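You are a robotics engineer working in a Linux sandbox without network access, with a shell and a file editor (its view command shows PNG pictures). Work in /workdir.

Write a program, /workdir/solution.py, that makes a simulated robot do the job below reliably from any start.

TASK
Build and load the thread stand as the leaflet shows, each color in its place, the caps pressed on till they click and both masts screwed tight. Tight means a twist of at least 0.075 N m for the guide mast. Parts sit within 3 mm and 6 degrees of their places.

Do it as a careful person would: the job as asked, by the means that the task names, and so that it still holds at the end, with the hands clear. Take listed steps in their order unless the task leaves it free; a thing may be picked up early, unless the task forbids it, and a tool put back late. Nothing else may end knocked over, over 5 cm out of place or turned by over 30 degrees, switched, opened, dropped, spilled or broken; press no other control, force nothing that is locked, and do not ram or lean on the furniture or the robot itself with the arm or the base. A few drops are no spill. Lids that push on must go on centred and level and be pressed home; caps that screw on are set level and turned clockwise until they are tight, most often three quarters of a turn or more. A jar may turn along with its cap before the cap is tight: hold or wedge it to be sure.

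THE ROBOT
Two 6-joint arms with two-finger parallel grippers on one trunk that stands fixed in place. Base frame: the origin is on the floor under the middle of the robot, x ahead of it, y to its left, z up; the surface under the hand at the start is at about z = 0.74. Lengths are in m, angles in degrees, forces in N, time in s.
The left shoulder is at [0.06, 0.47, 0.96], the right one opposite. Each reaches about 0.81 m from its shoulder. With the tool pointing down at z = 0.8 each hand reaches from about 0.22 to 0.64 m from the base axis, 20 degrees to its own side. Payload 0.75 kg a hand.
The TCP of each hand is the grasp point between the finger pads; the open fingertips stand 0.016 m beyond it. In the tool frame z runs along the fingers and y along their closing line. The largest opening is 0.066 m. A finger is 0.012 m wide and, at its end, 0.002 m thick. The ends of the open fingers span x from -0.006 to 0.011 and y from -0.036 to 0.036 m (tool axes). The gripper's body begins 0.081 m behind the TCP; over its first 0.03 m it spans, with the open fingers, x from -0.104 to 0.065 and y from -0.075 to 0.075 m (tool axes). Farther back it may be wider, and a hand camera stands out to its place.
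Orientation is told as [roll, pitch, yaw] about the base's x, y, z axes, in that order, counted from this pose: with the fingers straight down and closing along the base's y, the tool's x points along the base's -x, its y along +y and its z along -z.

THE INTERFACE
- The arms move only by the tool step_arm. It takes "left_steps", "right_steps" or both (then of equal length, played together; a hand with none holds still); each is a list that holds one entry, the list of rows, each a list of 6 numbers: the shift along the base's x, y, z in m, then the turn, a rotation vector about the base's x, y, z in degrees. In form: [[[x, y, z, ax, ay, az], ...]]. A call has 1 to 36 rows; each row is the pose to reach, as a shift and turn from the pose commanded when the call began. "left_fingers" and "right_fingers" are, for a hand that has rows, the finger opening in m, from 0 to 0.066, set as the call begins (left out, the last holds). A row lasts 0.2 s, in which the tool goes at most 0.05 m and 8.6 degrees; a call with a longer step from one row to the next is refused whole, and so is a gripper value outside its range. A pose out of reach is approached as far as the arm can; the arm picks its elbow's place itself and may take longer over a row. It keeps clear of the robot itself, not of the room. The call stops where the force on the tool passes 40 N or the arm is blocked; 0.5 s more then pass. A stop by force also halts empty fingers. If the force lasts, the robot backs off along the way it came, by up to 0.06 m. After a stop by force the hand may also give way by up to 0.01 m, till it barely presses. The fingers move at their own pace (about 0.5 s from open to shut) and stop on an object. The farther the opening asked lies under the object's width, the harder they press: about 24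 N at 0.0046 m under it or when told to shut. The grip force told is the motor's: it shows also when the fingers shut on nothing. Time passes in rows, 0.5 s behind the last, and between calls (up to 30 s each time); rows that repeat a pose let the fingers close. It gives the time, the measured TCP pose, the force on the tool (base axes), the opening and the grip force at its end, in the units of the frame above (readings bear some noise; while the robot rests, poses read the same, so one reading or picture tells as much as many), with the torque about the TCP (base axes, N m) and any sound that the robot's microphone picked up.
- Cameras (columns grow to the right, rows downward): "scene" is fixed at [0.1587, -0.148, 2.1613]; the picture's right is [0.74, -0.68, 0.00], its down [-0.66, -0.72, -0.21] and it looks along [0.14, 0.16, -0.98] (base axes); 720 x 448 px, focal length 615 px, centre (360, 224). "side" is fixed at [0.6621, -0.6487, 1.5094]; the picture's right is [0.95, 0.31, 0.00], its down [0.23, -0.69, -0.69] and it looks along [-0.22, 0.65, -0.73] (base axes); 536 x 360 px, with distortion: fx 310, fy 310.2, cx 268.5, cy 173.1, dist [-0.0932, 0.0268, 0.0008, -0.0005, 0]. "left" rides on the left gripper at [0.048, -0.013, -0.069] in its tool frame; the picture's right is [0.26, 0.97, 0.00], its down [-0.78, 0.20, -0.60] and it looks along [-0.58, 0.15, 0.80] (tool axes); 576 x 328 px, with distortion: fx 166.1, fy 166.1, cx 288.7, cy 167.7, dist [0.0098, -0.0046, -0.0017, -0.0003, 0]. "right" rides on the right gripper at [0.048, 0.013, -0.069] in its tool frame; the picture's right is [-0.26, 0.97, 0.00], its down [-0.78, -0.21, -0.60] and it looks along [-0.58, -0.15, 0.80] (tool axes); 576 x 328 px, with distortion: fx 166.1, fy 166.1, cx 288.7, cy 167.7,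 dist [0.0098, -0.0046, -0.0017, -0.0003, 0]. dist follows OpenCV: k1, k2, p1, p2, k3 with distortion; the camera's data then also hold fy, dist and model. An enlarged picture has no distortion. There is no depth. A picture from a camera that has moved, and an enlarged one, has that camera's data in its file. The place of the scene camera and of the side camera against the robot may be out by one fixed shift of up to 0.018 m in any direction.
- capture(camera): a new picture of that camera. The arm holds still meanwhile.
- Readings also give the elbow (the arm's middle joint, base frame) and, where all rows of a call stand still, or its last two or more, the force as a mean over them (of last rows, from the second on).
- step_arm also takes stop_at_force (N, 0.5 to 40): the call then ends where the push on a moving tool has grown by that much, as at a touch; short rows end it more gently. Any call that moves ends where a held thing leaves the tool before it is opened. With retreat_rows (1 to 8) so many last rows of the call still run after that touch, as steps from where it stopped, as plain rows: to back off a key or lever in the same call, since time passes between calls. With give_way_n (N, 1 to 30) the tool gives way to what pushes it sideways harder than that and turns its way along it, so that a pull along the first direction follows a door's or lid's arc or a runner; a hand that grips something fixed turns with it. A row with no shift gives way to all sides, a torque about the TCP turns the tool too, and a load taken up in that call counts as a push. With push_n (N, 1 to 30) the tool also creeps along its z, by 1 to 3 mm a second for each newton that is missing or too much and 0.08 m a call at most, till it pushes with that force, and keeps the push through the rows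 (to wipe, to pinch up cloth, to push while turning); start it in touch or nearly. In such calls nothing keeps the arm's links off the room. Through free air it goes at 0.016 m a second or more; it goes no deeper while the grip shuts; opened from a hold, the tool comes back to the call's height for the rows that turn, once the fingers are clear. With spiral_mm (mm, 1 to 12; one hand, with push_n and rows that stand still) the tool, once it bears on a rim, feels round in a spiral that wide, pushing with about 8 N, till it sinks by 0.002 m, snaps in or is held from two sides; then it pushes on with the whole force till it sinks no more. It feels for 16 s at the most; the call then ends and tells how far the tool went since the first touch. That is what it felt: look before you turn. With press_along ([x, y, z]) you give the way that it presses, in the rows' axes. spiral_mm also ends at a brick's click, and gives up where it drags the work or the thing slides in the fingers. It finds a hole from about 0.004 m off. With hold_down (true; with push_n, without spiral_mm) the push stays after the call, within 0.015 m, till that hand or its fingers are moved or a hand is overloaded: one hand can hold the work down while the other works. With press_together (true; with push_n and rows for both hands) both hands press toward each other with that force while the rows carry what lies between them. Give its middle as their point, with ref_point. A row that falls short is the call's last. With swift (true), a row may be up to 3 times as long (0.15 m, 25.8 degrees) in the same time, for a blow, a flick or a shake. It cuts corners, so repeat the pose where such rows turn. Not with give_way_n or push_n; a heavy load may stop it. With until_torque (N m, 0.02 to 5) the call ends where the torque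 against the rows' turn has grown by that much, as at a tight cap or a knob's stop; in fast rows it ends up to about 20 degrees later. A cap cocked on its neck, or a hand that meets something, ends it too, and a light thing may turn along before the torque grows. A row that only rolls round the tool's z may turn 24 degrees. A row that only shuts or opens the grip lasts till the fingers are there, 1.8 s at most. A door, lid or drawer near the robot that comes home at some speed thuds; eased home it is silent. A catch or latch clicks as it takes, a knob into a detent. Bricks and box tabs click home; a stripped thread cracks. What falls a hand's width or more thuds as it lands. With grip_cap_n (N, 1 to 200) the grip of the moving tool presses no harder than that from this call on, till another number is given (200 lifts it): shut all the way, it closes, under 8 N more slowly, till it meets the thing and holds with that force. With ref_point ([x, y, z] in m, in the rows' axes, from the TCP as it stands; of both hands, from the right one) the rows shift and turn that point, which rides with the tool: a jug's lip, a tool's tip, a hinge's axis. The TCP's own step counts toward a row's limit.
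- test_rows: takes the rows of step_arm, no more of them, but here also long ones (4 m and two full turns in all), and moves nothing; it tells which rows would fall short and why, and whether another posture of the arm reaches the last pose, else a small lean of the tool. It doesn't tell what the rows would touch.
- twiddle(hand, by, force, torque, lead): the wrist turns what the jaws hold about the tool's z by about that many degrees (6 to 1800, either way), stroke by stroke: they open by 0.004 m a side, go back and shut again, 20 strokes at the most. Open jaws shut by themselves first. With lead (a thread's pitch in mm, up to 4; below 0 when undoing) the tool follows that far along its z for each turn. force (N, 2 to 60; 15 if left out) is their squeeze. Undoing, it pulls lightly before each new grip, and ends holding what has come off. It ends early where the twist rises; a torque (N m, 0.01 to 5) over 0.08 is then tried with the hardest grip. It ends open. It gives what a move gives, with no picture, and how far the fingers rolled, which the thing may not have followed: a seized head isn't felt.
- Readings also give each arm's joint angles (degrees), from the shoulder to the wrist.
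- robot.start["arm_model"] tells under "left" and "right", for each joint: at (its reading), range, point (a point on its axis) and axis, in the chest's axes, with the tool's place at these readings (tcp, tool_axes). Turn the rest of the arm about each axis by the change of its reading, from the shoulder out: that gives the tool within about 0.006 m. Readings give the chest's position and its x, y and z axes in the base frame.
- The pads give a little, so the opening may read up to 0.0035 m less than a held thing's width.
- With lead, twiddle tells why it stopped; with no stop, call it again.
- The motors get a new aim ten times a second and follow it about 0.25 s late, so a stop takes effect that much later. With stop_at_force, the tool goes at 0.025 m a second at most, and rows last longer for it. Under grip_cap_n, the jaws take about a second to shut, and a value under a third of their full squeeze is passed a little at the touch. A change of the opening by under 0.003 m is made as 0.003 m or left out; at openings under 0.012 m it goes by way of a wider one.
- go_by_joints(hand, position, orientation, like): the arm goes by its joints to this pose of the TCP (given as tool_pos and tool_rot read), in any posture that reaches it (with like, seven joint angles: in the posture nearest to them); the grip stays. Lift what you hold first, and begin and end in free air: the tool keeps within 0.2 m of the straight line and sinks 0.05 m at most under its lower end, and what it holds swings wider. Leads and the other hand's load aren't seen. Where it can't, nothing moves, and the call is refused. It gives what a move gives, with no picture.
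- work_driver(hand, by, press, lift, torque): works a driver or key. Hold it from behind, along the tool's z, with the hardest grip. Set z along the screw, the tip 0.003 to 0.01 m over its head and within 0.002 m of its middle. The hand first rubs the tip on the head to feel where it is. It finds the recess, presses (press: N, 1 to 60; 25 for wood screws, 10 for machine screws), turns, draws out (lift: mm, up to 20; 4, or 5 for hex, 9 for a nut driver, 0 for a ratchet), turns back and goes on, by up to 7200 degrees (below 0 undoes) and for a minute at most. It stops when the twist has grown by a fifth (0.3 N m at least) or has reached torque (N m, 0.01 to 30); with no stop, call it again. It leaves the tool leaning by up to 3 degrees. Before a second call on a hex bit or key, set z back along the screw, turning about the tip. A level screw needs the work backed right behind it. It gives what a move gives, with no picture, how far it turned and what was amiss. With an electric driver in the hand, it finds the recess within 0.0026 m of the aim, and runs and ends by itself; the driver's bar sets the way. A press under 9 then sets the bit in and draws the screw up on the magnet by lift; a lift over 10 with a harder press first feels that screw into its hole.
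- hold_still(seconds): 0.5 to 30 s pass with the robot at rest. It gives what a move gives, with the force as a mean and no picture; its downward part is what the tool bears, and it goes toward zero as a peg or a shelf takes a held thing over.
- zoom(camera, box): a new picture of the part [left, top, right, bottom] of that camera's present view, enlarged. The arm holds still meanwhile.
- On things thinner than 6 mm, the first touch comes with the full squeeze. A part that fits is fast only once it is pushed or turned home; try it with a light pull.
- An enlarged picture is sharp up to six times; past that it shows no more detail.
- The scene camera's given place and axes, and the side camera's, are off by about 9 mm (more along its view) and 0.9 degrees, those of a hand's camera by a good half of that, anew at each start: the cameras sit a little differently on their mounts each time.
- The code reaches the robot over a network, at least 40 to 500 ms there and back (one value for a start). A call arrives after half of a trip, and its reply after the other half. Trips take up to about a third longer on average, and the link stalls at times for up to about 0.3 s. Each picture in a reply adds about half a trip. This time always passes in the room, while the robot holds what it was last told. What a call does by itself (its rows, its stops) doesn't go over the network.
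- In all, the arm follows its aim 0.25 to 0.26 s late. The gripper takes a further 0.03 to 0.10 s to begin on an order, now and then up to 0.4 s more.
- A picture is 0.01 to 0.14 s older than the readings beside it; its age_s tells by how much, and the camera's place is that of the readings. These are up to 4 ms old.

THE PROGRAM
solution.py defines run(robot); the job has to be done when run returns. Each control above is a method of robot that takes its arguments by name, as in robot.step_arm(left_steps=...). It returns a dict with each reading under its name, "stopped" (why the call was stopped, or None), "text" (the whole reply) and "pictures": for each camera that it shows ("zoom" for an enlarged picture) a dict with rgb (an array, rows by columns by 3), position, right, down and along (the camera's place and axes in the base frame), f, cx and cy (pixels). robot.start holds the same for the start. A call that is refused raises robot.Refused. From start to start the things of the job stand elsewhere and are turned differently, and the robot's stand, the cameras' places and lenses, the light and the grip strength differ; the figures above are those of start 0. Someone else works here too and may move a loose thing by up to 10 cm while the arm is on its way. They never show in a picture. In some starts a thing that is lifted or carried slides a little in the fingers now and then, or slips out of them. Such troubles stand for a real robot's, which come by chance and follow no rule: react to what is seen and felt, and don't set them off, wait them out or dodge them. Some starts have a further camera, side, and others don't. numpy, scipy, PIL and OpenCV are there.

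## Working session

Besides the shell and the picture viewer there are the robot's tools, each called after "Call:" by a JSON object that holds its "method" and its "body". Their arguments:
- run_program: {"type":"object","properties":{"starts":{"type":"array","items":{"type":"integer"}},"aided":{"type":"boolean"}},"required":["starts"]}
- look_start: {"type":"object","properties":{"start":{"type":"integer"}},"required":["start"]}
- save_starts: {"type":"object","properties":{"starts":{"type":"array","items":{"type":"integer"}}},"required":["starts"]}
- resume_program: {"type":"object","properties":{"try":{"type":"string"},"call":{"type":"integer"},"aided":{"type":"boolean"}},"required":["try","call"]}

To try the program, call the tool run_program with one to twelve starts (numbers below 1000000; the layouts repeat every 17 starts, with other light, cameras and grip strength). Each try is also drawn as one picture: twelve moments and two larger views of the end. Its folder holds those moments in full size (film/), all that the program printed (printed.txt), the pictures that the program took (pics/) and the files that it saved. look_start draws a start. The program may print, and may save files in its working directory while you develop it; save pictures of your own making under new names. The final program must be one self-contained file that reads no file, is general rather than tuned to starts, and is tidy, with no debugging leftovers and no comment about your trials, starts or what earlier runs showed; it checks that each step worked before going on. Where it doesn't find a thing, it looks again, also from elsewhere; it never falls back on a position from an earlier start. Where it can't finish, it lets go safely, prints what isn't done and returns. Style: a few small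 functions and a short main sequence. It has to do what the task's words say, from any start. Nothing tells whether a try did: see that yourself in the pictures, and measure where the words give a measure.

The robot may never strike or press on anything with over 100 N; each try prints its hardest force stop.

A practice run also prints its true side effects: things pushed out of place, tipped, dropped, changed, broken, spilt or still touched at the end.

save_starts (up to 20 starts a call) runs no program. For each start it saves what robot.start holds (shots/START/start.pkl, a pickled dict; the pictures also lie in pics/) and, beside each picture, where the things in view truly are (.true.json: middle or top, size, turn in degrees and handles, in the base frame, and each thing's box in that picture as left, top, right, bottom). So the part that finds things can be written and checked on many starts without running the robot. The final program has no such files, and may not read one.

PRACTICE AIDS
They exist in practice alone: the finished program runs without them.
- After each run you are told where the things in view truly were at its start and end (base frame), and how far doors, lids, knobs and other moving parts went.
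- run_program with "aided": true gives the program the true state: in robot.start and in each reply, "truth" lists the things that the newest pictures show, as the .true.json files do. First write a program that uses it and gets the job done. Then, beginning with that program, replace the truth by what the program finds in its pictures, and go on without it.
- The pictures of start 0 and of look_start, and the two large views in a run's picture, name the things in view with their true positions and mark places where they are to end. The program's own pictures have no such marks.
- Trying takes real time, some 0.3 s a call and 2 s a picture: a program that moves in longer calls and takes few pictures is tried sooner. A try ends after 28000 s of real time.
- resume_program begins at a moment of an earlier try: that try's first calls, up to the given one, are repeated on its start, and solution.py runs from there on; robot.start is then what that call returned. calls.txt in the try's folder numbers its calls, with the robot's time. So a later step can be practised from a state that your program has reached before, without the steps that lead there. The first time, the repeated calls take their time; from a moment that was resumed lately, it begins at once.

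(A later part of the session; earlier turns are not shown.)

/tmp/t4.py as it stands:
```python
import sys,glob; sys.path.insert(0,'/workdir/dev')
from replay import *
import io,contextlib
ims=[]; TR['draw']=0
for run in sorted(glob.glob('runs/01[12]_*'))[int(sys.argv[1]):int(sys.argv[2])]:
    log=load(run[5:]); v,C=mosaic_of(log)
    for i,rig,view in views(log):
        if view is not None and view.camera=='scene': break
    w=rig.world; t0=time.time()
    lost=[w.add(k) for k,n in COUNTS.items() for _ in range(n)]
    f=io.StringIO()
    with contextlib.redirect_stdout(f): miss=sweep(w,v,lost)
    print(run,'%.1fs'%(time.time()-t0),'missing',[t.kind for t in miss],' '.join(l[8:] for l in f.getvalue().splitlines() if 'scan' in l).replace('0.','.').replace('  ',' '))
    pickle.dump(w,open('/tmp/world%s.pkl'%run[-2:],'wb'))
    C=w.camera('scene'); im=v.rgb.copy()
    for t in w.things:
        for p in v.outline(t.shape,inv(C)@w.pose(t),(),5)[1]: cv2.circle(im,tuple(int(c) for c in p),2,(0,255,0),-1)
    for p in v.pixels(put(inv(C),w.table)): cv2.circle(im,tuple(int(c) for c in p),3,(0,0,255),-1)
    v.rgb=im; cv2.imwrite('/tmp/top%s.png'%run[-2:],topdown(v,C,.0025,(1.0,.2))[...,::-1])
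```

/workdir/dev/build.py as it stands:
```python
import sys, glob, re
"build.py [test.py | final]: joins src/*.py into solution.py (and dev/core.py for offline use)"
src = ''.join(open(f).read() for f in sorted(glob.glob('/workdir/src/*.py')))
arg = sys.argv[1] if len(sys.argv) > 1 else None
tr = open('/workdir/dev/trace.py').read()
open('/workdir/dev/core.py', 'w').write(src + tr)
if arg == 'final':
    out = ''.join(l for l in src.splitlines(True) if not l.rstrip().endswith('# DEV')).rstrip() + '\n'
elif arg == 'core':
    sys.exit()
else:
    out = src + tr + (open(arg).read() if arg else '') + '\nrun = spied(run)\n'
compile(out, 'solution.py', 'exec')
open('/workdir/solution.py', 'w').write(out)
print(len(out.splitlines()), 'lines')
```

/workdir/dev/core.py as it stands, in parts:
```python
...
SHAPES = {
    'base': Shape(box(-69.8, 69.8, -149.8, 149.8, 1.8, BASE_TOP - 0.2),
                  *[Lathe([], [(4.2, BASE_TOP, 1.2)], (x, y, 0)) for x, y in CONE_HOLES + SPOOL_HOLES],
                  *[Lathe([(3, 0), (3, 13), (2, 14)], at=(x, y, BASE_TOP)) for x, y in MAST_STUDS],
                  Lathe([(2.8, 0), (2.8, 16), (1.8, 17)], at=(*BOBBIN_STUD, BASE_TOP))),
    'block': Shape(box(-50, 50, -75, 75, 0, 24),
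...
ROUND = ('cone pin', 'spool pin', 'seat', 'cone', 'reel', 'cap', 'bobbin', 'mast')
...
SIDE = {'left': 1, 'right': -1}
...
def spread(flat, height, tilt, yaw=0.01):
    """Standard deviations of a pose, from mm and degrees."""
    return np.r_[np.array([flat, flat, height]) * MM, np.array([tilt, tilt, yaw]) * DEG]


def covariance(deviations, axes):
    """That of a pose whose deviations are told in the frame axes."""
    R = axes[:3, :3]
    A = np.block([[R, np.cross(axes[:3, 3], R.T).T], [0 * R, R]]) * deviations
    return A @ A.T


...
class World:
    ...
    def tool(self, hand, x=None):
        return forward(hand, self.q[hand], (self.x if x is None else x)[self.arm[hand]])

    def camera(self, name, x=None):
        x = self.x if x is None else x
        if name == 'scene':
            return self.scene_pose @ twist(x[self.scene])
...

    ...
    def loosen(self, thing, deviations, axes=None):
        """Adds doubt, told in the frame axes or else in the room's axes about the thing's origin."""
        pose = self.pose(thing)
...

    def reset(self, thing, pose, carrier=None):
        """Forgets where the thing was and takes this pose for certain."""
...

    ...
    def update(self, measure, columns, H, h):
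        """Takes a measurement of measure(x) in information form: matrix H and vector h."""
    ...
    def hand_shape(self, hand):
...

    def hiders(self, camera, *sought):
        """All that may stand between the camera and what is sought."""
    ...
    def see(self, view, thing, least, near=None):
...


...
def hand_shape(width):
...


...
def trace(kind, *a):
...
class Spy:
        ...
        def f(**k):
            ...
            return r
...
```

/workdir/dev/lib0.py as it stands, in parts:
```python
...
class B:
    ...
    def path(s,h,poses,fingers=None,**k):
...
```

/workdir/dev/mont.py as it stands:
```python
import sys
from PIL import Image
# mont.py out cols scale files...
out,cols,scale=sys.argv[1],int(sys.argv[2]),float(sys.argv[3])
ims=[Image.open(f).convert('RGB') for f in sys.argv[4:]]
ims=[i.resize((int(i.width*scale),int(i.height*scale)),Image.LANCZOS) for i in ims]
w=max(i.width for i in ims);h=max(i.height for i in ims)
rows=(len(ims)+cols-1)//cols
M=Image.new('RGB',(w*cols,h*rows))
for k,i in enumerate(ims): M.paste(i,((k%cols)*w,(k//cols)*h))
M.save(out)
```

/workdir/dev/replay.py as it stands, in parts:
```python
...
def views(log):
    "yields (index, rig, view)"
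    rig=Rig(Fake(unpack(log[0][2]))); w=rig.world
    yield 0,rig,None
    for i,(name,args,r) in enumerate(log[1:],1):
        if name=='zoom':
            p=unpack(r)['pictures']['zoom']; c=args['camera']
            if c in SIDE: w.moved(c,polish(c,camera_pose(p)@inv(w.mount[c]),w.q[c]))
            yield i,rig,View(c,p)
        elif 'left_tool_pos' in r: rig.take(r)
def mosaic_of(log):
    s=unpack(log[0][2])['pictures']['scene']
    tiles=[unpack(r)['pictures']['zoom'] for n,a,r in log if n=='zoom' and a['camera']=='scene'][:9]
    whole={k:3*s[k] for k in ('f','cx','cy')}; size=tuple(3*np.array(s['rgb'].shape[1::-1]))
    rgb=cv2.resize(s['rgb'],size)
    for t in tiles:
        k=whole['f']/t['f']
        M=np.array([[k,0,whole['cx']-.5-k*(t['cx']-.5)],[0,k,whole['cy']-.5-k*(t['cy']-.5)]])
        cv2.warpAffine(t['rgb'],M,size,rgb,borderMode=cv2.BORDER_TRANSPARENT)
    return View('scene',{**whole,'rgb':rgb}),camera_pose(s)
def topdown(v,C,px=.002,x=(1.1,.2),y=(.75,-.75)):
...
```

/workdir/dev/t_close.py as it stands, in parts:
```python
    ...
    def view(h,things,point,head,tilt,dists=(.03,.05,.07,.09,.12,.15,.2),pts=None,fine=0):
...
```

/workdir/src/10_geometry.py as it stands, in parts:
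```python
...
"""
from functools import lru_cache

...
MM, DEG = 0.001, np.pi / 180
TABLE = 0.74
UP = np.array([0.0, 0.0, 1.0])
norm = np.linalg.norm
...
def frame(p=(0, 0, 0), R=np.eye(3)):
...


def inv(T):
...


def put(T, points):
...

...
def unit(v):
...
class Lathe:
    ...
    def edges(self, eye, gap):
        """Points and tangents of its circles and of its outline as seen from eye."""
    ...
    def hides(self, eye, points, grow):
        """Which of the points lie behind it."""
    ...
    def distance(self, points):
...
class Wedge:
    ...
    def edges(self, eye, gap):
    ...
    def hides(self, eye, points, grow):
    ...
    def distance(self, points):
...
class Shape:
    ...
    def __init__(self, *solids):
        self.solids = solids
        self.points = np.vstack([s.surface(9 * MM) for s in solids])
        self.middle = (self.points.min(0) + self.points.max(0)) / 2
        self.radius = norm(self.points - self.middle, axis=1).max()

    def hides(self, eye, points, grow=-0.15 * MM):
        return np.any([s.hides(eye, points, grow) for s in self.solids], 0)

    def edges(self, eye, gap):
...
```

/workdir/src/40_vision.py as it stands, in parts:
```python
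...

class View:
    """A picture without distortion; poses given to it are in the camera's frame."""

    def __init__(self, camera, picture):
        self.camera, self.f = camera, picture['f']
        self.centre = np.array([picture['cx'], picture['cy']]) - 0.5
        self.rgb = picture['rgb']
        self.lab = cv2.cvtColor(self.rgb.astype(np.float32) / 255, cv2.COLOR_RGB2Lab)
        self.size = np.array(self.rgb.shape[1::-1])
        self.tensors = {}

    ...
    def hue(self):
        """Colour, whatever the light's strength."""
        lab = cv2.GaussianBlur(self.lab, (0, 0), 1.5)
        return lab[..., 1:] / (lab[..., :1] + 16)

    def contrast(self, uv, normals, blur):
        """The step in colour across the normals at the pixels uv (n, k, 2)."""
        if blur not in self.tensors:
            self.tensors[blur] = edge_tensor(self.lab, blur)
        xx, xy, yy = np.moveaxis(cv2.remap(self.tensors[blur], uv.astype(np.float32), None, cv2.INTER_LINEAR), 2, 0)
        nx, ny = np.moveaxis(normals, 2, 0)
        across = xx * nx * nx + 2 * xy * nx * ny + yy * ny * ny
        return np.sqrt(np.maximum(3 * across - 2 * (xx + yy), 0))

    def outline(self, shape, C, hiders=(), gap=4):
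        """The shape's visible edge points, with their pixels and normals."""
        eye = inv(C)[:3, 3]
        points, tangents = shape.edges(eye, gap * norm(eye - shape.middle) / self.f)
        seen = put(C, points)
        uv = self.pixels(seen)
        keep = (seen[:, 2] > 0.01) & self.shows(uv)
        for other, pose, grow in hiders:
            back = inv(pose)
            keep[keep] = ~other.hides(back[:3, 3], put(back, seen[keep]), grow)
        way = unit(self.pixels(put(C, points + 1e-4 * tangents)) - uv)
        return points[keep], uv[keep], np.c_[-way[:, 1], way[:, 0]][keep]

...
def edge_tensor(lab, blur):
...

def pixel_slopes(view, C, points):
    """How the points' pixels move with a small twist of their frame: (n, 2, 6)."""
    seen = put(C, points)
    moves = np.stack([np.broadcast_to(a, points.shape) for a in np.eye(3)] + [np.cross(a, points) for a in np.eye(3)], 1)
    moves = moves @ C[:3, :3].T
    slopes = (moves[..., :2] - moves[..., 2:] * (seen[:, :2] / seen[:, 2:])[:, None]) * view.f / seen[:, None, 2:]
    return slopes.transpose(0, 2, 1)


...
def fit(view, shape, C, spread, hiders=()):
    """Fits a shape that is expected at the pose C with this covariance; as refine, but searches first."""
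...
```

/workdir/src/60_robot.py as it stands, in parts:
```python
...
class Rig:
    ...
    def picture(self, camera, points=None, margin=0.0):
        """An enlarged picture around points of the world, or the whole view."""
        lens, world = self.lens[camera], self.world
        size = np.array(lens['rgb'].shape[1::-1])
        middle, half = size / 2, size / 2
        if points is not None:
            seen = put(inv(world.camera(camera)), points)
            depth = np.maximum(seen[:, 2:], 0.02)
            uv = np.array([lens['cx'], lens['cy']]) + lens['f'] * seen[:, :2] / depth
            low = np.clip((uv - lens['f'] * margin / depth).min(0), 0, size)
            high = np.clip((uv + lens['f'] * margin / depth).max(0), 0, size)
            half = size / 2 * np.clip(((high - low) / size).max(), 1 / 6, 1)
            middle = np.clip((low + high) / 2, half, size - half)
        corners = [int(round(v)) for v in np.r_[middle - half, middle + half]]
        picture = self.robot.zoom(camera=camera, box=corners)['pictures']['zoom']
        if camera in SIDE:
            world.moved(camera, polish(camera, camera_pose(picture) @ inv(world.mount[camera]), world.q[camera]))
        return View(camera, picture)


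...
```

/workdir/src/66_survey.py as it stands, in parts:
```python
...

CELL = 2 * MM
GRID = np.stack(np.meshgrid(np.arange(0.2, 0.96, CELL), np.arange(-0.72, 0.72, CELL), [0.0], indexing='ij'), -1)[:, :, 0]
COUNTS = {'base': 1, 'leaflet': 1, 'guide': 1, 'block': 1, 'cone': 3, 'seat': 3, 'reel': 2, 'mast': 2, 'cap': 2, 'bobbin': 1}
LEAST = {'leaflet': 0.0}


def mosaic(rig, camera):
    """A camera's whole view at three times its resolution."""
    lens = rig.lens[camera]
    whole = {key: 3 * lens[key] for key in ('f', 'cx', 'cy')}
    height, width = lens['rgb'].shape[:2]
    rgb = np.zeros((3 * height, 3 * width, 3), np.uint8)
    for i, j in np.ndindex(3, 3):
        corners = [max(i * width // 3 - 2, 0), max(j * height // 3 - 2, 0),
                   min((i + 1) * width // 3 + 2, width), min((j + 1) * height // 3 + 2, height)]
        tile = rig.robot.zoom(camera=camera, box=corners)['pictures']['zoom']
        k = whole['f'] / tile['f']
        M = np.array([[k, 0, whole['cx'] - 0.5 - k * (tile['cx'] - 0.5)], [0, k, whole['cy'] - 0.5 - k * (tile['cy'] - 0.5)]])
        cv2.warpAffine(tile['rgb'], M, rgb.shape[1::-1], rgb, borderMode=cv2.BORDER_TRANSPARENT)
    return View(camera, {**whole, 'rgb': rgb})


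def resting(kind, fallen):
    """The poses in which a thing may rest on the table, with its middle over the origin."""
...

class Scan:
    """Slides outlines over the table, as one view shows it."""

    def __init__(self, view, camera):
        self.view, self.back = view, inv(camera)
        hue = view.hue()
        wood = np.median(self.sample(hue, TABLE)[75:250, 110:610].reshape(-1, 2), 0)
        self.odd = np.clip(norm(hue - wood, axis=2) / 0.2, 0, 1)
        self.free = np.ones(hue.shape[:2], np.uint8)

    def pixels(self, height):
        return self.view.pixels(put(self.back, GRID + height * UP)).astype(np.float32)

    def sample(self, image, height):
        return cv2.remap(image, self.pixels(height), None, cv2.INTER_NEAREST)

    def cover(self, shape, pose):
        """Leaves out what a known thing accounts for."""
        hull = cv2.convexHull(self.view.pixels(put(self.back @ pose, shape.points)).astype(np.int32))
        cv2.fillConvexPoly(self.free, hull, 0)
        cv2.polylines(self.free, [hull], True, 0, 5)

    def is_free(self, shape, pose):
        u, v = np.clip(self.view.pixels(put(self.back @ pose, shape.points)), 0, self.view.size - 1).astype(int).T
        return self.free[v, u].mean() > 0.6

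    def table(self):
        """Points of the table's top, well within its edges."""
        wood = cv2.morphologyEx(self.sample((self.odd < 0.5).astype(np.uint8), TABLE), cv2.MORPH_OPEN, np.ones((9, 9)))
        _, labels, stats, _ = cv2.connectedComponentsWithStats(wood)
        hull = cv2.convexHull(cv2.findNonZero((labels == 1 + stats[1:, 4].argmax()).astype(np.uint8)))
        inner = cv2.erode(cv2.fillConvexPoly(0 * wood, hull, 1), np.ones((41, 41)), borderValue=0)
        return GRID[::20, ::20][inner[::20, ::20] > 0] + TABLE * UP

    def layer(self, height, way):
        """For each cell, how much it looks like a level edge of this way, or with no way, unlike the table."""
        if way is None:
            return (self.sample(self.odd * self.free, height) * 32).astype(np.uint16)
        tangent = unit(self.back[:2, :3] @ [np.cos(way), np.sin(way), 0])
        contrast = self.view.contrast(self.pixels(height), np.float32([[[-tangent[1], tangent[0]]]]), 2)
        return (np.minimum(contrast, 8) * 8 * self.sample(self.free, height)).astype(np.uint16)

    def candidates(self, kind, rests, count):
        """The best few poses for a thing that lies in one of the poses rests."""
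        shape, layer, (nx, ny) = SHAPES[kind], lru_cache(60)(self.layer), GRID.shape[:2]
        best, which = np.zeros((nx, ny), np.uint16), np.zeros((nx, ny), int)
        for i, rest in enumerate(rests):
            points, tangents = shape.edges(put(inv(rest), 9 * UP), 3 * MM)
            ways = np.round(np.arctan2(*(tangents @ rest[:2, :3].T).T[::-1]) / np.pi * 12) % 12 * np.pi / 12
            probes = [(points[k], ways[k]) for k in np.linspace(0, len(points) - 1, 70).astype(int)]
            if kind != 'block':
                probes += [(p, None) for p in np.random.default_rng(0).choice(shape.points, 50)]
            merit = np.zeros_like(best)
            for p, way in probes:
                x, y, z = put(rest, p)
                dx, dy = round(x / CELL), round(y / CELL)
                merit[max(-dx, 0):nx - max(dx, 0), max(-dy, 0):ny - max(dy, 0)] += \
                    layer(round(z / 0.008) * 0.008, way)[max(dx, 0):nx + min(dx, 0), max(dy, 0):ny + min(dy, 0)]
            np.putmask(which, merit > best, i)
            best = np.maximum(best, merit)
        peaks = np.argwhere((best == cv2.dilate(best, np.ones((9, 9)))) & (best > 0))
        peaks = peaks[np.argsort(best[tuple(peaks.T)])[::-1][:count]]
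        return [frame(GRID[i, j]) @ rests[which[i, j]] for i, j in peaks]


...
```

View /workdir/pics/m.png

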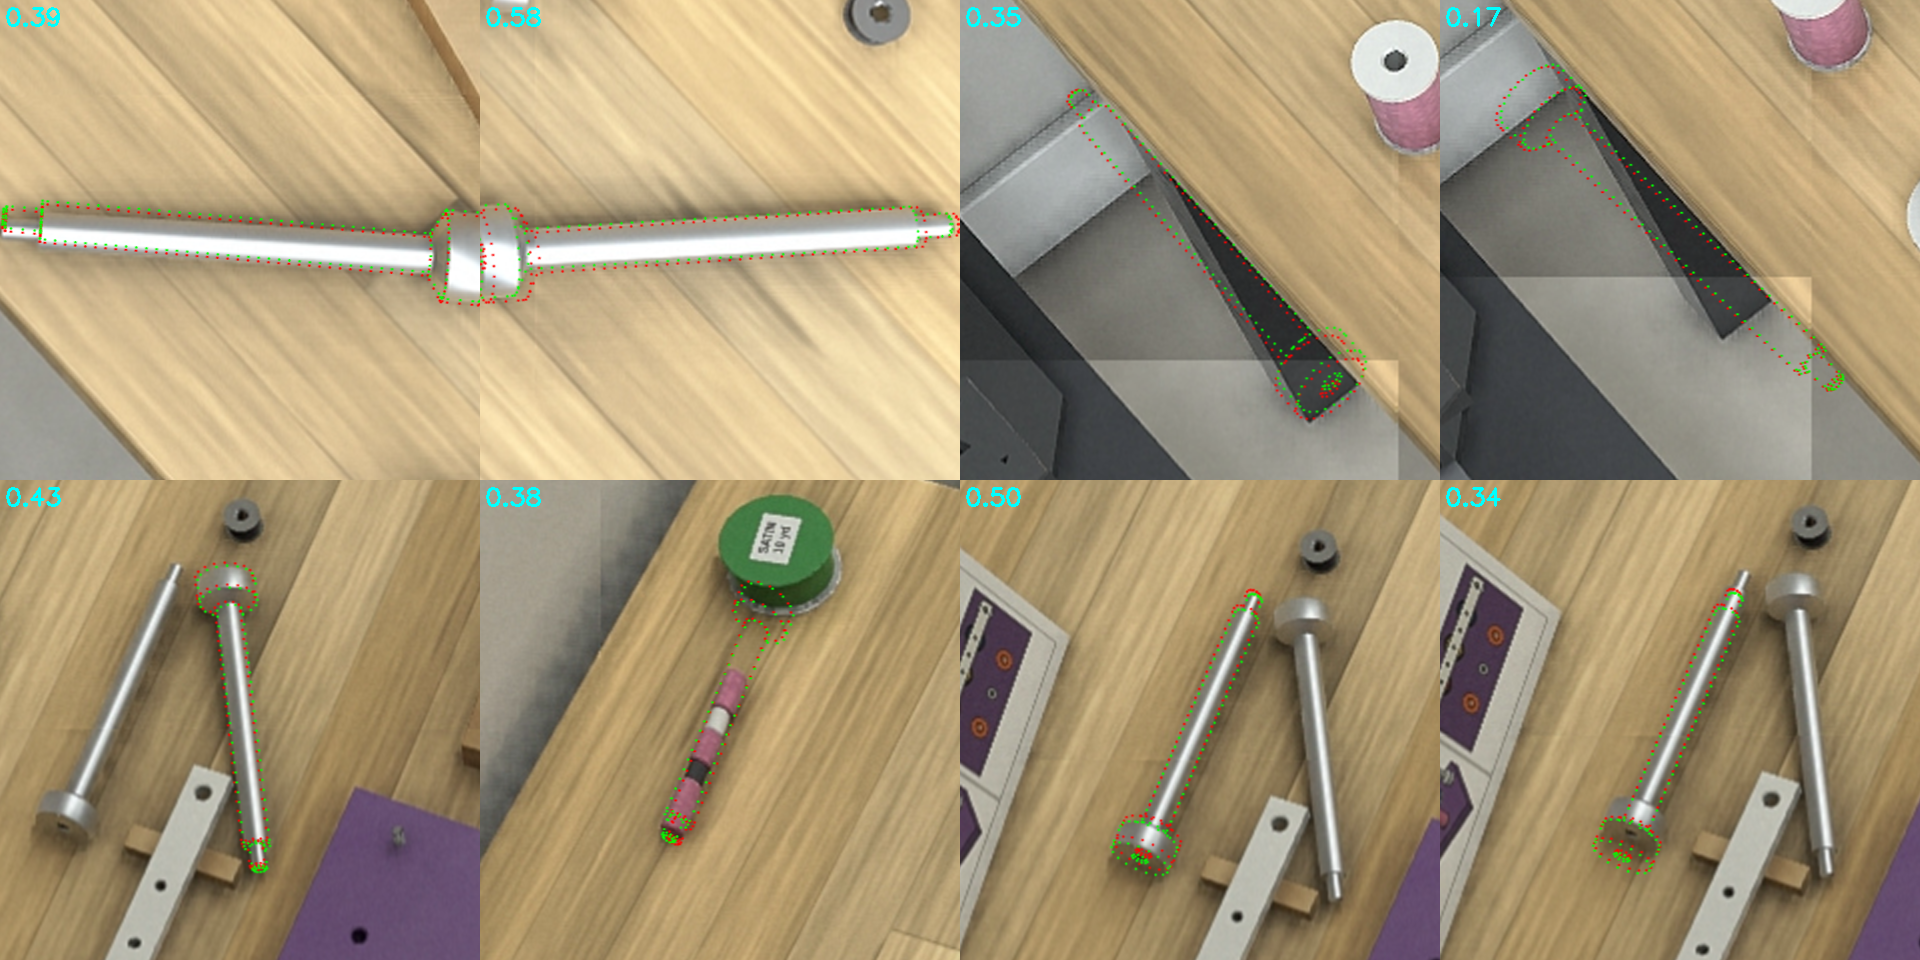

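```bash
cd /workdir && cat > /tmp/ed.py <<'E'
def sub(p,a,b,n=1):
    p='/workdir/'+p; s=open(p).read(); assert a in s,(p,a); open(p,'w').write(s.replace(a,b) if n==0 else s.replace(a,b,n))
def cut(p,a,b,new):
    p='/workdir/'+p; s=open(p).read(); i=s.index(a); j=s.index(b,i) if b else len(s); open(p,'w').write(s[:i]+new+s[j:])
E
python3 - <<'E'
import sys; sys.path.insert(0,'/tmp')
from ed import *
sub('src/10_geometry.py','''        return np.any([s.hides(eye, points, grow) for s in self.solids], 0)
''','''        hidden = ((self.middle - eye) @ unit(points - eye).T).clip(0) ** 2 > norm(self.middle - eye) ** 2 - self.radius ** 2
        if hidden.any():
            hidden[hidden] = np.any([s.hides(eye, points[hidden], grow) for s in self.solids], 0)
        return hidden
''')
sub('src/10_geometry.py',"self.radius = norm(self.points - self.middle, axis=1).max()","self.radius = norm(self.points - self.middle, axis=1).max() + 2 * MM")
p='src/40_vision.py'
cut(p,'    def __init__(self, camera, picture):','    def pixels','''    def __init__(self, camera, rgb, f, centre):
        self.camera, self.rgb, self.f, self.centre = camera, rgb, f, centre
        self.size, self.tensors = np.array(rgb.shape[1::-1]), {}

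    @cached_property
    def lab(self):
        return cv2.cvtColor(self.rgb.astype(np.float32) / 255, cv2.COLOR_RGB2Lab)

    def around(self, points):
        """The part of the view that shows these points."""
        uv = self.pixels(points)
        low, high = np.clip(uv.min(0) - 50, 0, self.size - 9).astype(int), np.maximum(uv.max(0) + 50, 9).astype(int)
        return View(self.camera, self.rgb[low[1]:high[1], low[0]:high[0]], self.f, self.centre - low)

''')
sub(p,"(0, 0), 1.5)\n        return lab","(0, 0), 0.8)\n        return lab")
cut(p,"        xx, xy, yy = np.moveaxis(cv2.remap","    def outline",'''        return across(cv2.remap(self.tensors[blur], uv.astype(np.float32), None, cv2.INTER_LINEAR), normals)

''')
sub(p,'''def pixel_slopes''','''def across(tensor, normals):
    (xx, xy, yy), (nx, ny) = np.moveaxis(tensor, -1, 0), np.moveaxis(normals, -1, 0)
    return np.sqrt(np.maximum(3 * (xx * nx * nx + 2 * xy * nx * ny + yy * ny * ny) - 2 * (xx + yy), 0))


def pixel_slopes''')
sub(p,'''class View:''','''def view_of(camera, picture):
    return View(camera, picture['rgb'], picture['f'], np.array([picture['cx'], picture['cy']]) - 0.5)


class View:''')
sub('src/10_geometry.py',"from functools import lru_cache","from functools import cached_property, lru_cache")
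sub('src/60_robot.py',"return View(camera, picture)","return view_of(camera, picture)")
sub('dev/replay.py',"yield i,rig,View(c,p)","yield i,rig,view_of(c,p)")
sub('dev/replay.py',"return View('scene',{**whole,'rgb':rgb})","return view_of('scene',{**whole,'rgb':rgb})")
p='src/66_survey.py'
sub(p,"return View(camera, {**whole","return view_of(camera, {**whole")
cut(p,'class Scan:',None,'''class Scan:
    """Slides the shapes of things over the table, as one view shows it."""

    def __init__(self, view, world):
        self.world = world
        self.view = View(view.camera, cv2.pyrDown(view.rgb), view.f / 2, view.centre / 2)
        hue = self.view.hue()
        wood = np.median([self.sample(hue, TABLE)[75:250, 110:610]], (0, 1, 2))
        self.odd = np.uint8(np.clip(norm(hue - wood, axis=2) / 0.2, 0, 1) * 64)
        self.free = np.ones_like(self.odd)
        tensor, axes = edge_tensor(self.view.lab, 1), self.back()[:2, :2]
        self.cues = {way: np.uint8(np.minimum(across(tensor, np.float32(unit(axes @ [-np.sin(a), np.cos(a)]))), 8) * 8)
                     for way, a in enumerate(np.arange(12) * np.pi / 12)}
        self.cues.update(thing=self.odd, table=64 - self.odd)

    def back(self):
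        return inv(self.world.camera(self.view.camera))

    def sample(self, image, height):
        """The image as it falls on the grid at this height."""
        K = np.c_[np.eye(3, 2) * self.view.f, np.r_[self.view.centre, 1]]
        H = K @ self.back()[:3] @ np.c_[[0, CELL, 0, 0], [CELL, 0, 0, 0], np.r_[CORNER, height, 1]]
        return cv2.warpPerspective(image, H, CELLS[::-1], flags=cv2.INTER_NEAREST | cv2.WARP_INVERSE_MAP)

    def pixels(self, shape, pose):
        return np.clip(self.view.pixels(put(self.back() @ pose, shape.points)), 0, self.view.size - 1).astype(np.int32)

    def cover(self, shape, pose):
        """Leaves out what a known thing accounts for."""
        hull = cv2.convexHull(self.pixels(shape, pose))
        cv2.fillConvexPoly(self.free, hull, 0)
        cv2.polylines(self.free, [hull], True, 0, 2)

    def is_free(self, shape, pose):
        u, v = self.pixels(shape, pose).T
        return self.free[v, u].mean() > 0.6

    def table(self):
        """Points of the table's top, well within its edges."""
        wood = cv2.morphologyEx(np.uint8(self.sample(self.cues['table'], TABLE) > 32), cv2.MORPH_OPEN, np.ones((9, 9)))
        _, labels, stats, _ = cv2.connectedComponentsWithStats(wood)
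        hull = cv2.convexHull(cv2.findNonZero(np.uint8(labels == 1 + stats[1:, 4].argmax())))
        inner = cv2.erode(cv2.fillConvexPoly(0 * wood, hull, 1), np.ones((41, 41)), borderValue=0)
        return np.insert(CORNER + np.argwhere(inner[::20, ::20]) * 20 * CELL, 2, TABLE, 1)

    def candidates(self, kind, rests, count):
        """Merit and pose of the best few places for a thing that lies in one of the poses rests."""
        layer = lru_cache(80)(lambda cue, height: np.uint16(self.sample(self.cues[cue] * (cue == 'table' or self.free), height)))
        (nx, ny), best, which = CELLS, np.zeros(CELLS, np.uint16), np.zeros(CELLS, int)
        for i, rest in enumerate(rests):
            merit, tests = np.zeros_like(best), probes(kind, rest)
            for (x, y, z), cue in tests:
                dx, dy = round(x / CELL), round(y / CELL)
                merit[max(-dx, 0):nx - max(dx, 0), max(-dy, 0):ny - max(dy, 0)] += \\
                    layer(cue, round(z / 0.008) * 0.008)[max(dx, 0):nx + min(dx, 0), max(dy, 0):ny + min(dy, 0)]
            np.putmask(which, merit > best, i)
            np.maximum(best, merit, best)
        peaks = np.argwhere((best == cv2.dilate(best, np.ones((13, 13)))) & (best > 0))
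        peaks = peaks[np.argsort(best[tuple(peaks.T)])[::-1][:count]]
        return [(best[i, j] / len(tests) / 64, frame([*CORNER + np.array([i, j]) * CELL, 0]) @ rests[which[i, j]])
                for i, j in peaks]


def probes(kind, rest):
    """Points of a thing in this pose, each with what shows there from above: an edge's way, the thing or the table."""
    shape, pick = SHAPES[kind], np.random.default_rng(0).choice
    points, tangents = shape.edges(put(inv(rest), 9 * UP), 3 * MM)
    points, tangents = put(rest, points), tangents @ rest[:3, :3].T
    ways = np.round(np.arctan2(tangents[:, 1], tangents[:, 0]) / np.pi * 12).astype(int) % 12
    tests = [(points[k], ways[k]) for k in np.linspace(0, len(points) - 1, 60).astype(int)]
    if kind != 'block':
        tests += [(p, 'thing') for p in put(rest, pick(shape.points, 40))]
    if kind == 'mast':
        beside = np.vstack([points + 5 * MM * np.cross(tangents, side * UP) for side in (1, -1)])
        tests += [(p, 'table') for p in pick(beside[shape.distance(put(inv(rest), beside)) > 4 * MM], 40)]
    return tests


def sweep(world, view, lost):
    """Seeks the lost things in the view; gives those that are still missing."""
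    scan, first, lost = Scan(view, world), world.table is None, list(lost)
    for hand in SIDE:
        scan.cover(world.hand_shape(hand), world.tool(hand))
    for thing in world.things:
        if thing not in lost and thing.kind != 'base':
            scan.cover(thing.shape, world.pose(thing))
    for kind in dict.fromkeys(t.kind for t in lost):
        seekers, shape, fits = [t for t in lost if t.kind == kind], SHAPES[kind], []
        for merit, pose in scan.candidates(kind, resting(kind, not first), 2 * len(seekers) + 2):
            near = covariance(spread(2, 20 if kind == 'base' else 3, 1, 1.5), inv(pose) @ frame(put(pose, shape.middle)))
            part = view.around(put(scan.back() @ pose, shape.points))
            share = fit(part, shape, scan.back() @ pose, near, world.hiders(view.camera, *lost))[2]
            fits.append((merit + share / 2, pose, near, part))
            trace('scan', kind, '%.2f+%.2f' % (merit, share))  # DEV
        for score, pose, near, part in sorted(fits, key=lambda f: -f[0]):
            if seekers and score > 0.9 and scan.is_free(shape, pose):
                thing = seekers.pop()
                world.reset(thing, pose)
                world.loosen(thing, spread(100, 0.2, 0.1, 20))
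                world.see(part, thing, 0, near)
                scan.cover(shape, world.pose(thing))
                lost.remove(thing)
    if first:
        world.table = scan.table()
    return lost
''')
cut(p,'CELL = 2','COUNTS','CELL, CELLS, CORNER = 2 * MM, (380, 720), np.array([0.2, -0.72])\n')
sub(p,"LEAST = {'leaflet': 0.0}\n","")
sub('../tmp/t4.py',"""' '.join(l[8:] for l in f.getvalue().splitlines() if 'scan' in l).replace('0.','.').replace('  ',' '))""","""' '.join(k+' '+' '.join(l.split()[-1] for l in f.getvalue().splitlines() if 'scan '+k in l) for k in COUNTS).replace('0.','').replace('1.00','99'))""")
E
python3 dev/build.py core; export OMP_NUM_THREADS=1 OPENBLAS_NUM_THREADS=1; (python3 /tmp/t4.py 0 9 > /tmp/a.txt 2>&1 & python3 /tmp/t4.py 9 17 > /tmp/b.txt 2>&1; wait); cat /tmp/a.txt /tmp/b.txt | cut -c10-
```

```text
start17 13.4s missing [] base 86+85 68+43 67+33 66+21 leaflet 69+68 59+52 59+41 58+47 guide 90+99 76+70 71+70 70+60 block 74+87 50+48 48+42 47+47 cone 87+81 86+78 76+65 72+33 60+24 60+29 59+27 59+27 seat 88+85 87+75 87+72 66+30 66+20 65+27 64+28 62+25 reel 87+78 86+80 63+40 62+33 60+17 59+20 mast 77+59 76+36 63+37 63+27 59+35 58+29 cap 93+89 91+88 67+23 62+18 61+18 61+22 bobbin 91+80 69+23 64+21 63+26
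start18 14.9s missing ['mast'] base 89+85 67+16 66+35 65+20 leaflet 56+99 55+74 54+37 53+24 guide 88+99 74+73 68+65 67+72 block 58+77 49+43 45+23 45+48 cone 88+81 87+80 76+68 71+32 60+31 59+11 56+32 55+15 seat 86+88 85+75 83+82 71+23 69+28 64+29 63+28 58+13 reel 87+80 85+88 64+17 63+25 60+21 60+23 mast 78+75 69+34 68+35 67+37 61+33 60+21 cap 91+79 90+80 65+17 62+20 60+17 59+15 bobbin 83+77 63+27 62+22 60+18
start19 13.2s missing ['leaflet', 'block', 'seat'] base 90+70 65+28 64+17 64+23 leaflet 50+69 48+20 44+12 43+22 guide 92+79 74+53 71+35 71+55 block 56+31 56+31 52+73 50+26 cone 96+83 86+75 80+33 71+26 69+19 68+20 68+27 67+29 seat 87+78 86+85 70+23 70+23 68+34 68+18 67+28 67+25 reel 97+79 93+80 72+34 71+53 68+21 68+27 mast 72+73 71+45 59+33 59+37 59+39 57+31 cap 87+79 78+87 77+47 75+26 73+19 72+26 bobbin 79+33 78+45 78+23 78+83
start20 13.8s missing [] base 92+69 67+25 67+30 66+24 leaflet 71+60 63+46 58+52 53+65 guide 93+78 77+51 71+45 66+44 block 67+85 65+55 56+32 52+40 cone 97+84 87+79 80+38 73+40 72+39 72+36 72+48 71+61 seat 90+90 90+84 89+92 82+33 71+32 70+35 70+30 63+14 reel 95+83 87+86 86+63 63+31 62+41 61+25 mast 75+83 74+74 65+44 62+38 60+41 59+32 cap 86+81 86+87 79+23 60+18 59+18 58+24 bobbin 99+88 63+32 61+18 59+24
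start21 14.1s missing ['leaflet'] base 92+86 65+40 65+40 65+19 leaflet 54+59 53+42 53+47 53+44 guide 90+99 76+28 74+30 73+73 block 73+80 59+56 56+21 55+55 cone 93+83 83+69 78+67 77+39 77+42 72+23 72+27 72+28 seat 91+95 87+85 86+92 81+26 76+39 76+34 73+38 72+43 reel 91+81 89+64 86+82 83+61 74+27 74+31 mast 73+54 68+54 65+47 62+77 62+38 61+34 cap 92+88 92+88 78+28 77+38 74+32 73+26 bobbin 91+80 82+29 79+24 77+34
start22 14.5s missing [] base 90+70 71+41 68+33 67+43 leaflet 65+68 64+58 60+43 58+45 guide 92+89 76+64 74+57 71+61 block 68+83 60+56 59+50 56+33 cone 97+83 88+76 83+41 78+61 77+36 66+41 66+24 63+30 seat 92+87 91+92 88+85 81+23 76+24 74+34 71+36 56+12 reel 85+82 84+77 67+46 65+22 63+14 61+43 mast 76+72 71+53 62+26 58+40 56+42 54+30 cap 91+86 90+85 67+31 66+14 52+07 52+21 bobbin 76+77 64+20 62+30 53+19
start23 12.7s missing ['mast'] base 91+77 67+28 65+20 65+29 leaflet 71+50 62+39 59+34 58+14 guide 91+98 77+72 72+71 69+57 block 75+86 50+49 50+24 49+38 cone 94+82 86+78 78+71 76+37 72+30 68+26 66+30 63+31 seat 87+90 87+91 86+95 74+25 72+27 70+29 65+26 62+14 reel 94+80 87+71 67+36 63+41 56+13 55+09 mast 72+30 66+75 58+34 56+24 55+27 54+31 cap 87+83 86+79 74+26 61+15 59+30 58+09 bobbin 97+84 67+35 56+22 55+14
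start24 12.4s missing [] base 89+69 69+35 68+24 67+30 leaflet 75+55 68+43 64+41 62+41 guide 91+90 75+63 70+54 70+42 block 68+88 64+55 57+20 56+31 cone 91+78 91+83 82+69 78+41 78+37 71+29 68+30 67+25 seat 90+90 89+94 88+94 84+25 72+32 70+37 69+38 59+16 reel 87+83 86+83 62+24 60+21 58+19 58+35 mast 74+41 74+77 69+45 68+39 65+27 63+39 cap 86+80 84+81 79+39 67+27 67+25 66+22 bobbin 79+88 68+38 67+19 66+30
start25 14.0s missing [] base 89+84 68+33 67+26 66+25 leaflet 54+79 51+41 50+32 49+32 guide 89+99 73+71 72+59 68+57 block 63+87 56+58 50+47 44+36 cone 91+87 86+82 69+31 68+63 64+30 61+20 59+23 57+31 seat 88+84 86+78 85+76 72+25 64+18 63+25 62+22 60+25 reel 85+85 80+79 65+34 60+38 57+17 56+18 mast 76+80 73+73 71+34 68+54 63+42 62+33 cap 95+82 89+79 60+18 60+25 59+20 57+20 bobbin 90+78 60+36 60+22 59+34
start26 13.6s missing [] base 91+76 67+19 66+23 66+18 leaflet 69+79 60+53 60+42 59+23 guide 88+99 73+74 69+61 65+64 block 72+87 55+54 51+39 50+39 cone 93+81 91+80 75+61 74+28 74+33 65+25 65+34 63+35 seat 86+93 85+83 80+75 76+26 71+24 69+28 68+31 58+12 reel 84+81 77+76 66+46 61+43 58+17 58+20 mast 78+62 69+49 67+33 63+31 60+21 60+23 cap 89+87 87+86 77+30 61+14 59+21 59+24 bobbin 91+86 67+27 67+33 62+19
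start27 13.4s missing [] base 90+60 68+20 67+21 67+30 leaflet 77+53 66+44 64+37 63+38 guide 90+81 80+53 76+52 76+49 block 55+78 52+48 51+18 51+34 cone 94+69 93+79 81+31 81+39 77+33 72+57 66+27 65+20 seat 89+92 88+90 87+91 82+28 79+31 72+36 70+32 65+29 reel 89+78 84+84 74+24 58+20 57+16 56+37 mast 78+50 71+41 70+42 69+33 62+39 61+27 cap 86+85 85+76 73+31 65+16 64+28 63+41 bobbin 78+84 71+48 68+31 66+23
start28 14.6s missing [] base 89+86 70+27 70+31 66+16 leaflet 70+51 61+45 60+43 58+28 guide 91+87 75+62 72+58 70+51 block 70+83 50+54 47+36 46+27 cone 86+75 82+74 72+49 71+29 70+20 65+18 65+29 61+33 seat 90+87 88+81 87+79 69+30 68+21 68+19 67+34 66+24 reel 87+81 85+77 75+22 66+37 64+40 58+20 mast 75+62 74+51 70+38 65+25 64+34 62+20 cap 95+90 95+93 76+27 69+16 67+16 63+12 bobbin 97+76 75+33 74+34 72+29
start29 14.6s missing [] base 84+83 69+36 67+31 66+32 leaflet 76+71 66+45 63+35 62+44 guide 87+79 77+52 71+51 69+45 block 67+89 54+37 51+31 51+25 cone 92+81 85+76 68+53 67+48 67+21 66+28 66+19 61+36 seat 84+77 82+76 78+69 71+28 66+22 66+28 66+21 65+31 reel 92+84 88+80 86+80 74+22 72+52 58+19 mast 75+40 71+51 70+43 63+37 58+30 56+26 cap 95+92 85+46 71+28 69+29 68+22 67+23 bobbin 99+99 77+38 65+31 65+27
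start30 14.6s missing [] base 89+79 65+38 62+36 59+37 leaflet 72+55 70+70 62+45 56+51 guide 91+83 77+57 73+44 73+42 block 63+72 55+44 51+49 49+54 cone 94+81 92+86 85+41 83+36 80+31 76+73 66+19 64+17 seat 91+86 90+97 88+90 80+23 78+31 70+28 70+30 70+29 reel 89+85 86+83 68+21 64+19 64+17 63+18 mast 73+71 73+66 62+36 59+20 59+25 58+18 cap 86+76 84+74 77+27 66+18 66+20 58+19 bobbin 88+85 75+25 68+23 64+29
start31 12.9s missing [] base 88+87 63+24 63+40 61+36 leaflet 67+66 67+58 60+34 58+38 guide 91+99 74+70 70+72 68+61 block 67+78 53+53 53+39 51+38 cone 90+79 86+83 75+36 72+35 72+64 71+30 67+21 66+37 seat 89+91 88+89 88+89 74+26 74+25 68+24 67+43 64+20 reel 89+77 84+83 76+61 61+27 60+20 60+36 mast 74+61 73+42 69+49 69+43 65+26 65+41 cap 89+88 89+82 68+20 64+16 64+27 63+19 bobbin 82+79 64+22 61+18 60+23
start32 13.0s missing ['leaflet'] base 91+70 64+17 64+17 64+44 leaflet 51+67 47+28 46+28 46+48 guide 90+97 77+72 74+45 73+72 block 61+85 56+34 54+50 54+33 cone 88+75 86+78 73+30 72+68 70+28 70+29 69+18 68+44 seat 88+80 87+85 87+77 72+24 71+25 69+19 68+23 67+22 reel 89+85 87+76 82+77 69+27 68+26 67+22 mast 72+73 71+61 68+41 65+25 64+21 61+27 cap 91+86 78+47 75+26 74+23 71+33 71+36 bobbin 98+80 81+39 75+25 75+24
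start33 12.7s missing [] base 86+76 69+30 67+21 67+25 leaflet 75+54 58+28 56+45 56+40 guide 93+99 77+69 72+71 71+60 block 61+83 55+52 54+50 53+36 cone 97+83 87+83 84+42 77+35 75+65 74+38 73+33 70+25 seat 88+92 88+86 88+88 78+25 75+25 69+32 67+32 66+17 reel 85+84 85+80 68+22 63+18 62+11 60+21 mast 72+83 72+59 72+48 59+35 58+23 57+22 cap 86+82 86+81 77+27 67+15 65+23 56+23 bobbin 83+88 73+30 68+29 61+18
```

```bash
cd /workdir && python3 - <<'E'
import sys; sys.path.insert(0,'/tmp')
from ed import *
p='src/66_survey.py'
cut(p,'def probes',None,'''def probes(kind, rest):
    """Points of a thing in this pose, each with what shows there from above: an edge's way, the thing or the table."""
    shape = SHAPES[kind]
    some = lambda rows, count: np.random.default_rng(0).choice(rows[rows[:, 2] < TABLE + 0.1], count)
    points, tangents = shape.edges(put(inv(rest), 9 * UP), 3 * MM)
    points, tangents = put(rest, points), tangents @ rest[:3, :3].T
    ways = np.round(np.arctan2(tangents[:, 1], tangents[:, 0]) / np.pi * 12) % 12
    tests = [(p[:3], p[3]) for p in some(np.c_[points, ways], 70)]
    if kind != 'block':
        tests += [(p, 'thing') for p in some(put(rest, shape.points * ([0.6, 0.6, 1] if kind in ROUND else 1)), 40)]
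    if kind in ('mast', 'leaflet'):
        beside = np.vstack([points + 5 * MM * np.cross(tangents, side * UP) for side in (1, -1)])
        tests += [(p, 'table') for p in some(beside[shape.distance(put(inv(rest), beside)) > 4 * MM], 30)]
    return tests


def sweep(world, view, lost):
    """Seeks the lost things in the view, the plainest first; gives those that are still missing."""
    scan, first, lost = Scan(view, world), world.table is None, list(lost)
    for hand in SIDE:
        scan.cover(world.hand_shape(hand), world.tool(hand))
    for thing in world.things:
        if thing not in lost and thing.kind != 'base':
            scan.cover(thing.shape, world.pose(thing))
    for least in (1.15, 0.85):
        for kind in dict.fromkeys(t.kind for t in lost):
            seekers, shape, fits = [t for t in lost if t.kind == kind], SHAPES[kind], []
            for merit, pose in scan.candidates(kind, resting(kind, not first), 2 * len(seekers) + 2):
                near = covariance(spread(2, 20 if kind == 'base' else 3, 1, 1.5), inv(pose) @ frame(put(pose, shape.middle)))
                part = view.around(put(scan.back() @ pose, shape.points))
                share = fit(part, shape, scan.back() @ pose, near, world.hiders(view.camera, *lost))[2]
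                fits.append((merit + share / 2, pose, near, part))
            trace('scan', kind, '|' + ','.join('%.0f' % (100 * f[0]) for f in fits))  # DEV
            for score, pose, near, part in sorted(fits, key=lambda f: -f[0]):
                if seekers and score > least and scan.is_free(shape, pose):
                    thing = seekers.pop()
                    world.reset(thing, pose)
                    world.loosen(thing, spread(100, 0.2, 0.1, 20))
                    world.see(part, thing, 0, near)
                    scan.cover(shape, world.pose(thing))
                    lost.remove(thing)
    if first:
        world.table = scan.table()
    return lost
''')
E
python3 dev/build.py core; export OMP_NUM_THREADS=1 OPENBLAS_NUM_THREADS=1; (python3 /tmp/t4.py 0 9 > /tmp/a.txt 2>&1 & python3 /tmp/t4.py 9 17 > /tmp/b.txt 2>&1; wait); cat /tmp/a.txt /tmp/b.txt | cut -c15- | sed -E 's/ (base|guide|seat|reel|bobbin) \|[0-9,]+//g'; python3 dev/mont.py pics/m.png 3 1 /tmp/top{17,18,19,20,21,22,23,24,25,26,27,28,29,30,31,32,33}.png
```

```text
17 16.7s missing [] leaflet |128,112,103,100 block |112,69,72,67 |116,68,69,60 cone |136,136,125,96,87,86,81,79 mast |102,110,75,83,80,76 |106,112,77,83,81,74 cap |136,135,86,83,78,77
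18 17.8s missing [] leaflet |143,106,101,100 block |99,64,54,67 |98,63,54,64 cone |133,125,128,84,82,85,80,78 mast |121,97,92,86,83,77 |97,85,79,70 cap |134,130,86,74,69,70
19 17.8s missing [] leaflet |126,104,99,101 block |91,58,65,53 |93,58,63,61 cone |140,130,113,98,90,92,89,88 |114,65,56,56 mast |117,100,69,68,70,67 |94,66,68,70 cap |135,126,109,87,85,58
20 14.3s missing [] leaflet |121,100,102,102 block |112,72,69,64 |111,77,70,76 cone |142,138,117,111,106,104,99,103 mast |129,118,92,80,75,77 cap |132,129,100,71,65,62
21 14.5s missing [] leaflet |141,110,108,105 block |111,81,80,61 |107,81,80,61 cone |139,128,121,106,107,103,94,91 mast |110,110,77,69,69,71 |109,109,77,70,69,71 cap |137,133,92,83,82,68
22 13.5s missing [] leaflet |121,103,103,97 block |109,77,79,59 |111,78,60,60 cone |141,134,124,108,105,102,92,87 mast |121,108,82,82,79,82 |109,80,82,80 cap |138,136,93,78,68,64
23 18.0s missing [] leaflet |113,92,96,92 |113,92,92,95 block |109,80,82,76 |110,63,73,68 cone |140,131,127,100,97,95,93,90 mast |103,112,90,85,84,83 |101,113,71,75,76,75 cap |131,128,100,93,87,84
24 13.4s missing [] leaflet |120,106,100,98 block |115,73,72,67 |115,68,82,70 cone |136,137,126,105,101,98,102,95 mast |121,101,89,80,80,85 |99,95,79,78 cap |125,125,103,90,85,84
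25 12.9s missing [] leaflet |131,107,97,99 block |109,79,73,65 |114,79,73,64 cone |141,137,119,92,89,84,82,83 mast |123,117,89,73,77,73 cap |133,124,84,76,69,67
26 16.5s missing [] leaflet |133,102,83,100 block |115,80,74,72 cone |137,136,97,115,94,92,91,93 mast |115,106,83,85,80,75 |106,85,81,76 cap |133,132,102,91,76,74
27 16.2s missing [] leaflet |122,96,99,96 block |97,66,58,59 |101,58,62,72 cone |133,138,123,98,96,100,100,95 mast |102,105,93,76,78,76 |103,105,87,76,83,74 cap |125,130,97,92,84,83
28 17.8s missing [] leaflet |127,103,107,97 block |107,68,75,60 |109,66,71,72 cone |135,133,119,97,86,87,85,88 mast |108,111,93,82,74,79 |107,109,93,81,80,79 cap |140,137,86,82,81,78
29 15.5s missing [] leaflet |132,107,100,102 block |115,66,65,51 cone |140,135,115,108,94,87,88,80 |111,89,79,81 mast |116,103,92,81,71,72 |105,93,81,74 cap |136,95,108,101,88,81 |110,86,79,70
30 13.3s missing [] leaflet |116,96,101,95 block |101,72,74,58 |99,72,71,69 cone |143,136,130,101,102,97,96,93 mast |115,117,72,72,72,72 cap |101,124,125,84,73,74
31 13.0s missing [] leaflet |125,101,98,99 block |104,75,75,67 |101,71,70,64 cone |136,137,118,99,96,91,98,96 mast |110,121,94,76,78,73 |109,75,73,76 cap |137,130,85,78,78,71
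32 17.4s missing [] leaflet |125,103,103,100 block |104,71,71,69 |106,72,69,63 cone |135,132,125,109,90,89,88,80 mast |115,109,83,78,69,69 |110,82,69,70 cap |136,84,99,76,59,52 |100,52,51,51
33 13.1s missing [] leaflet |123,100,98,96 block |105,74,71,66 |101,72,73,68 cone |140,135,121,104,105,100,97,87 mast |122,114,101,77,74,72 |108,72,74,66 cap |130,126,97,86,79,77
```

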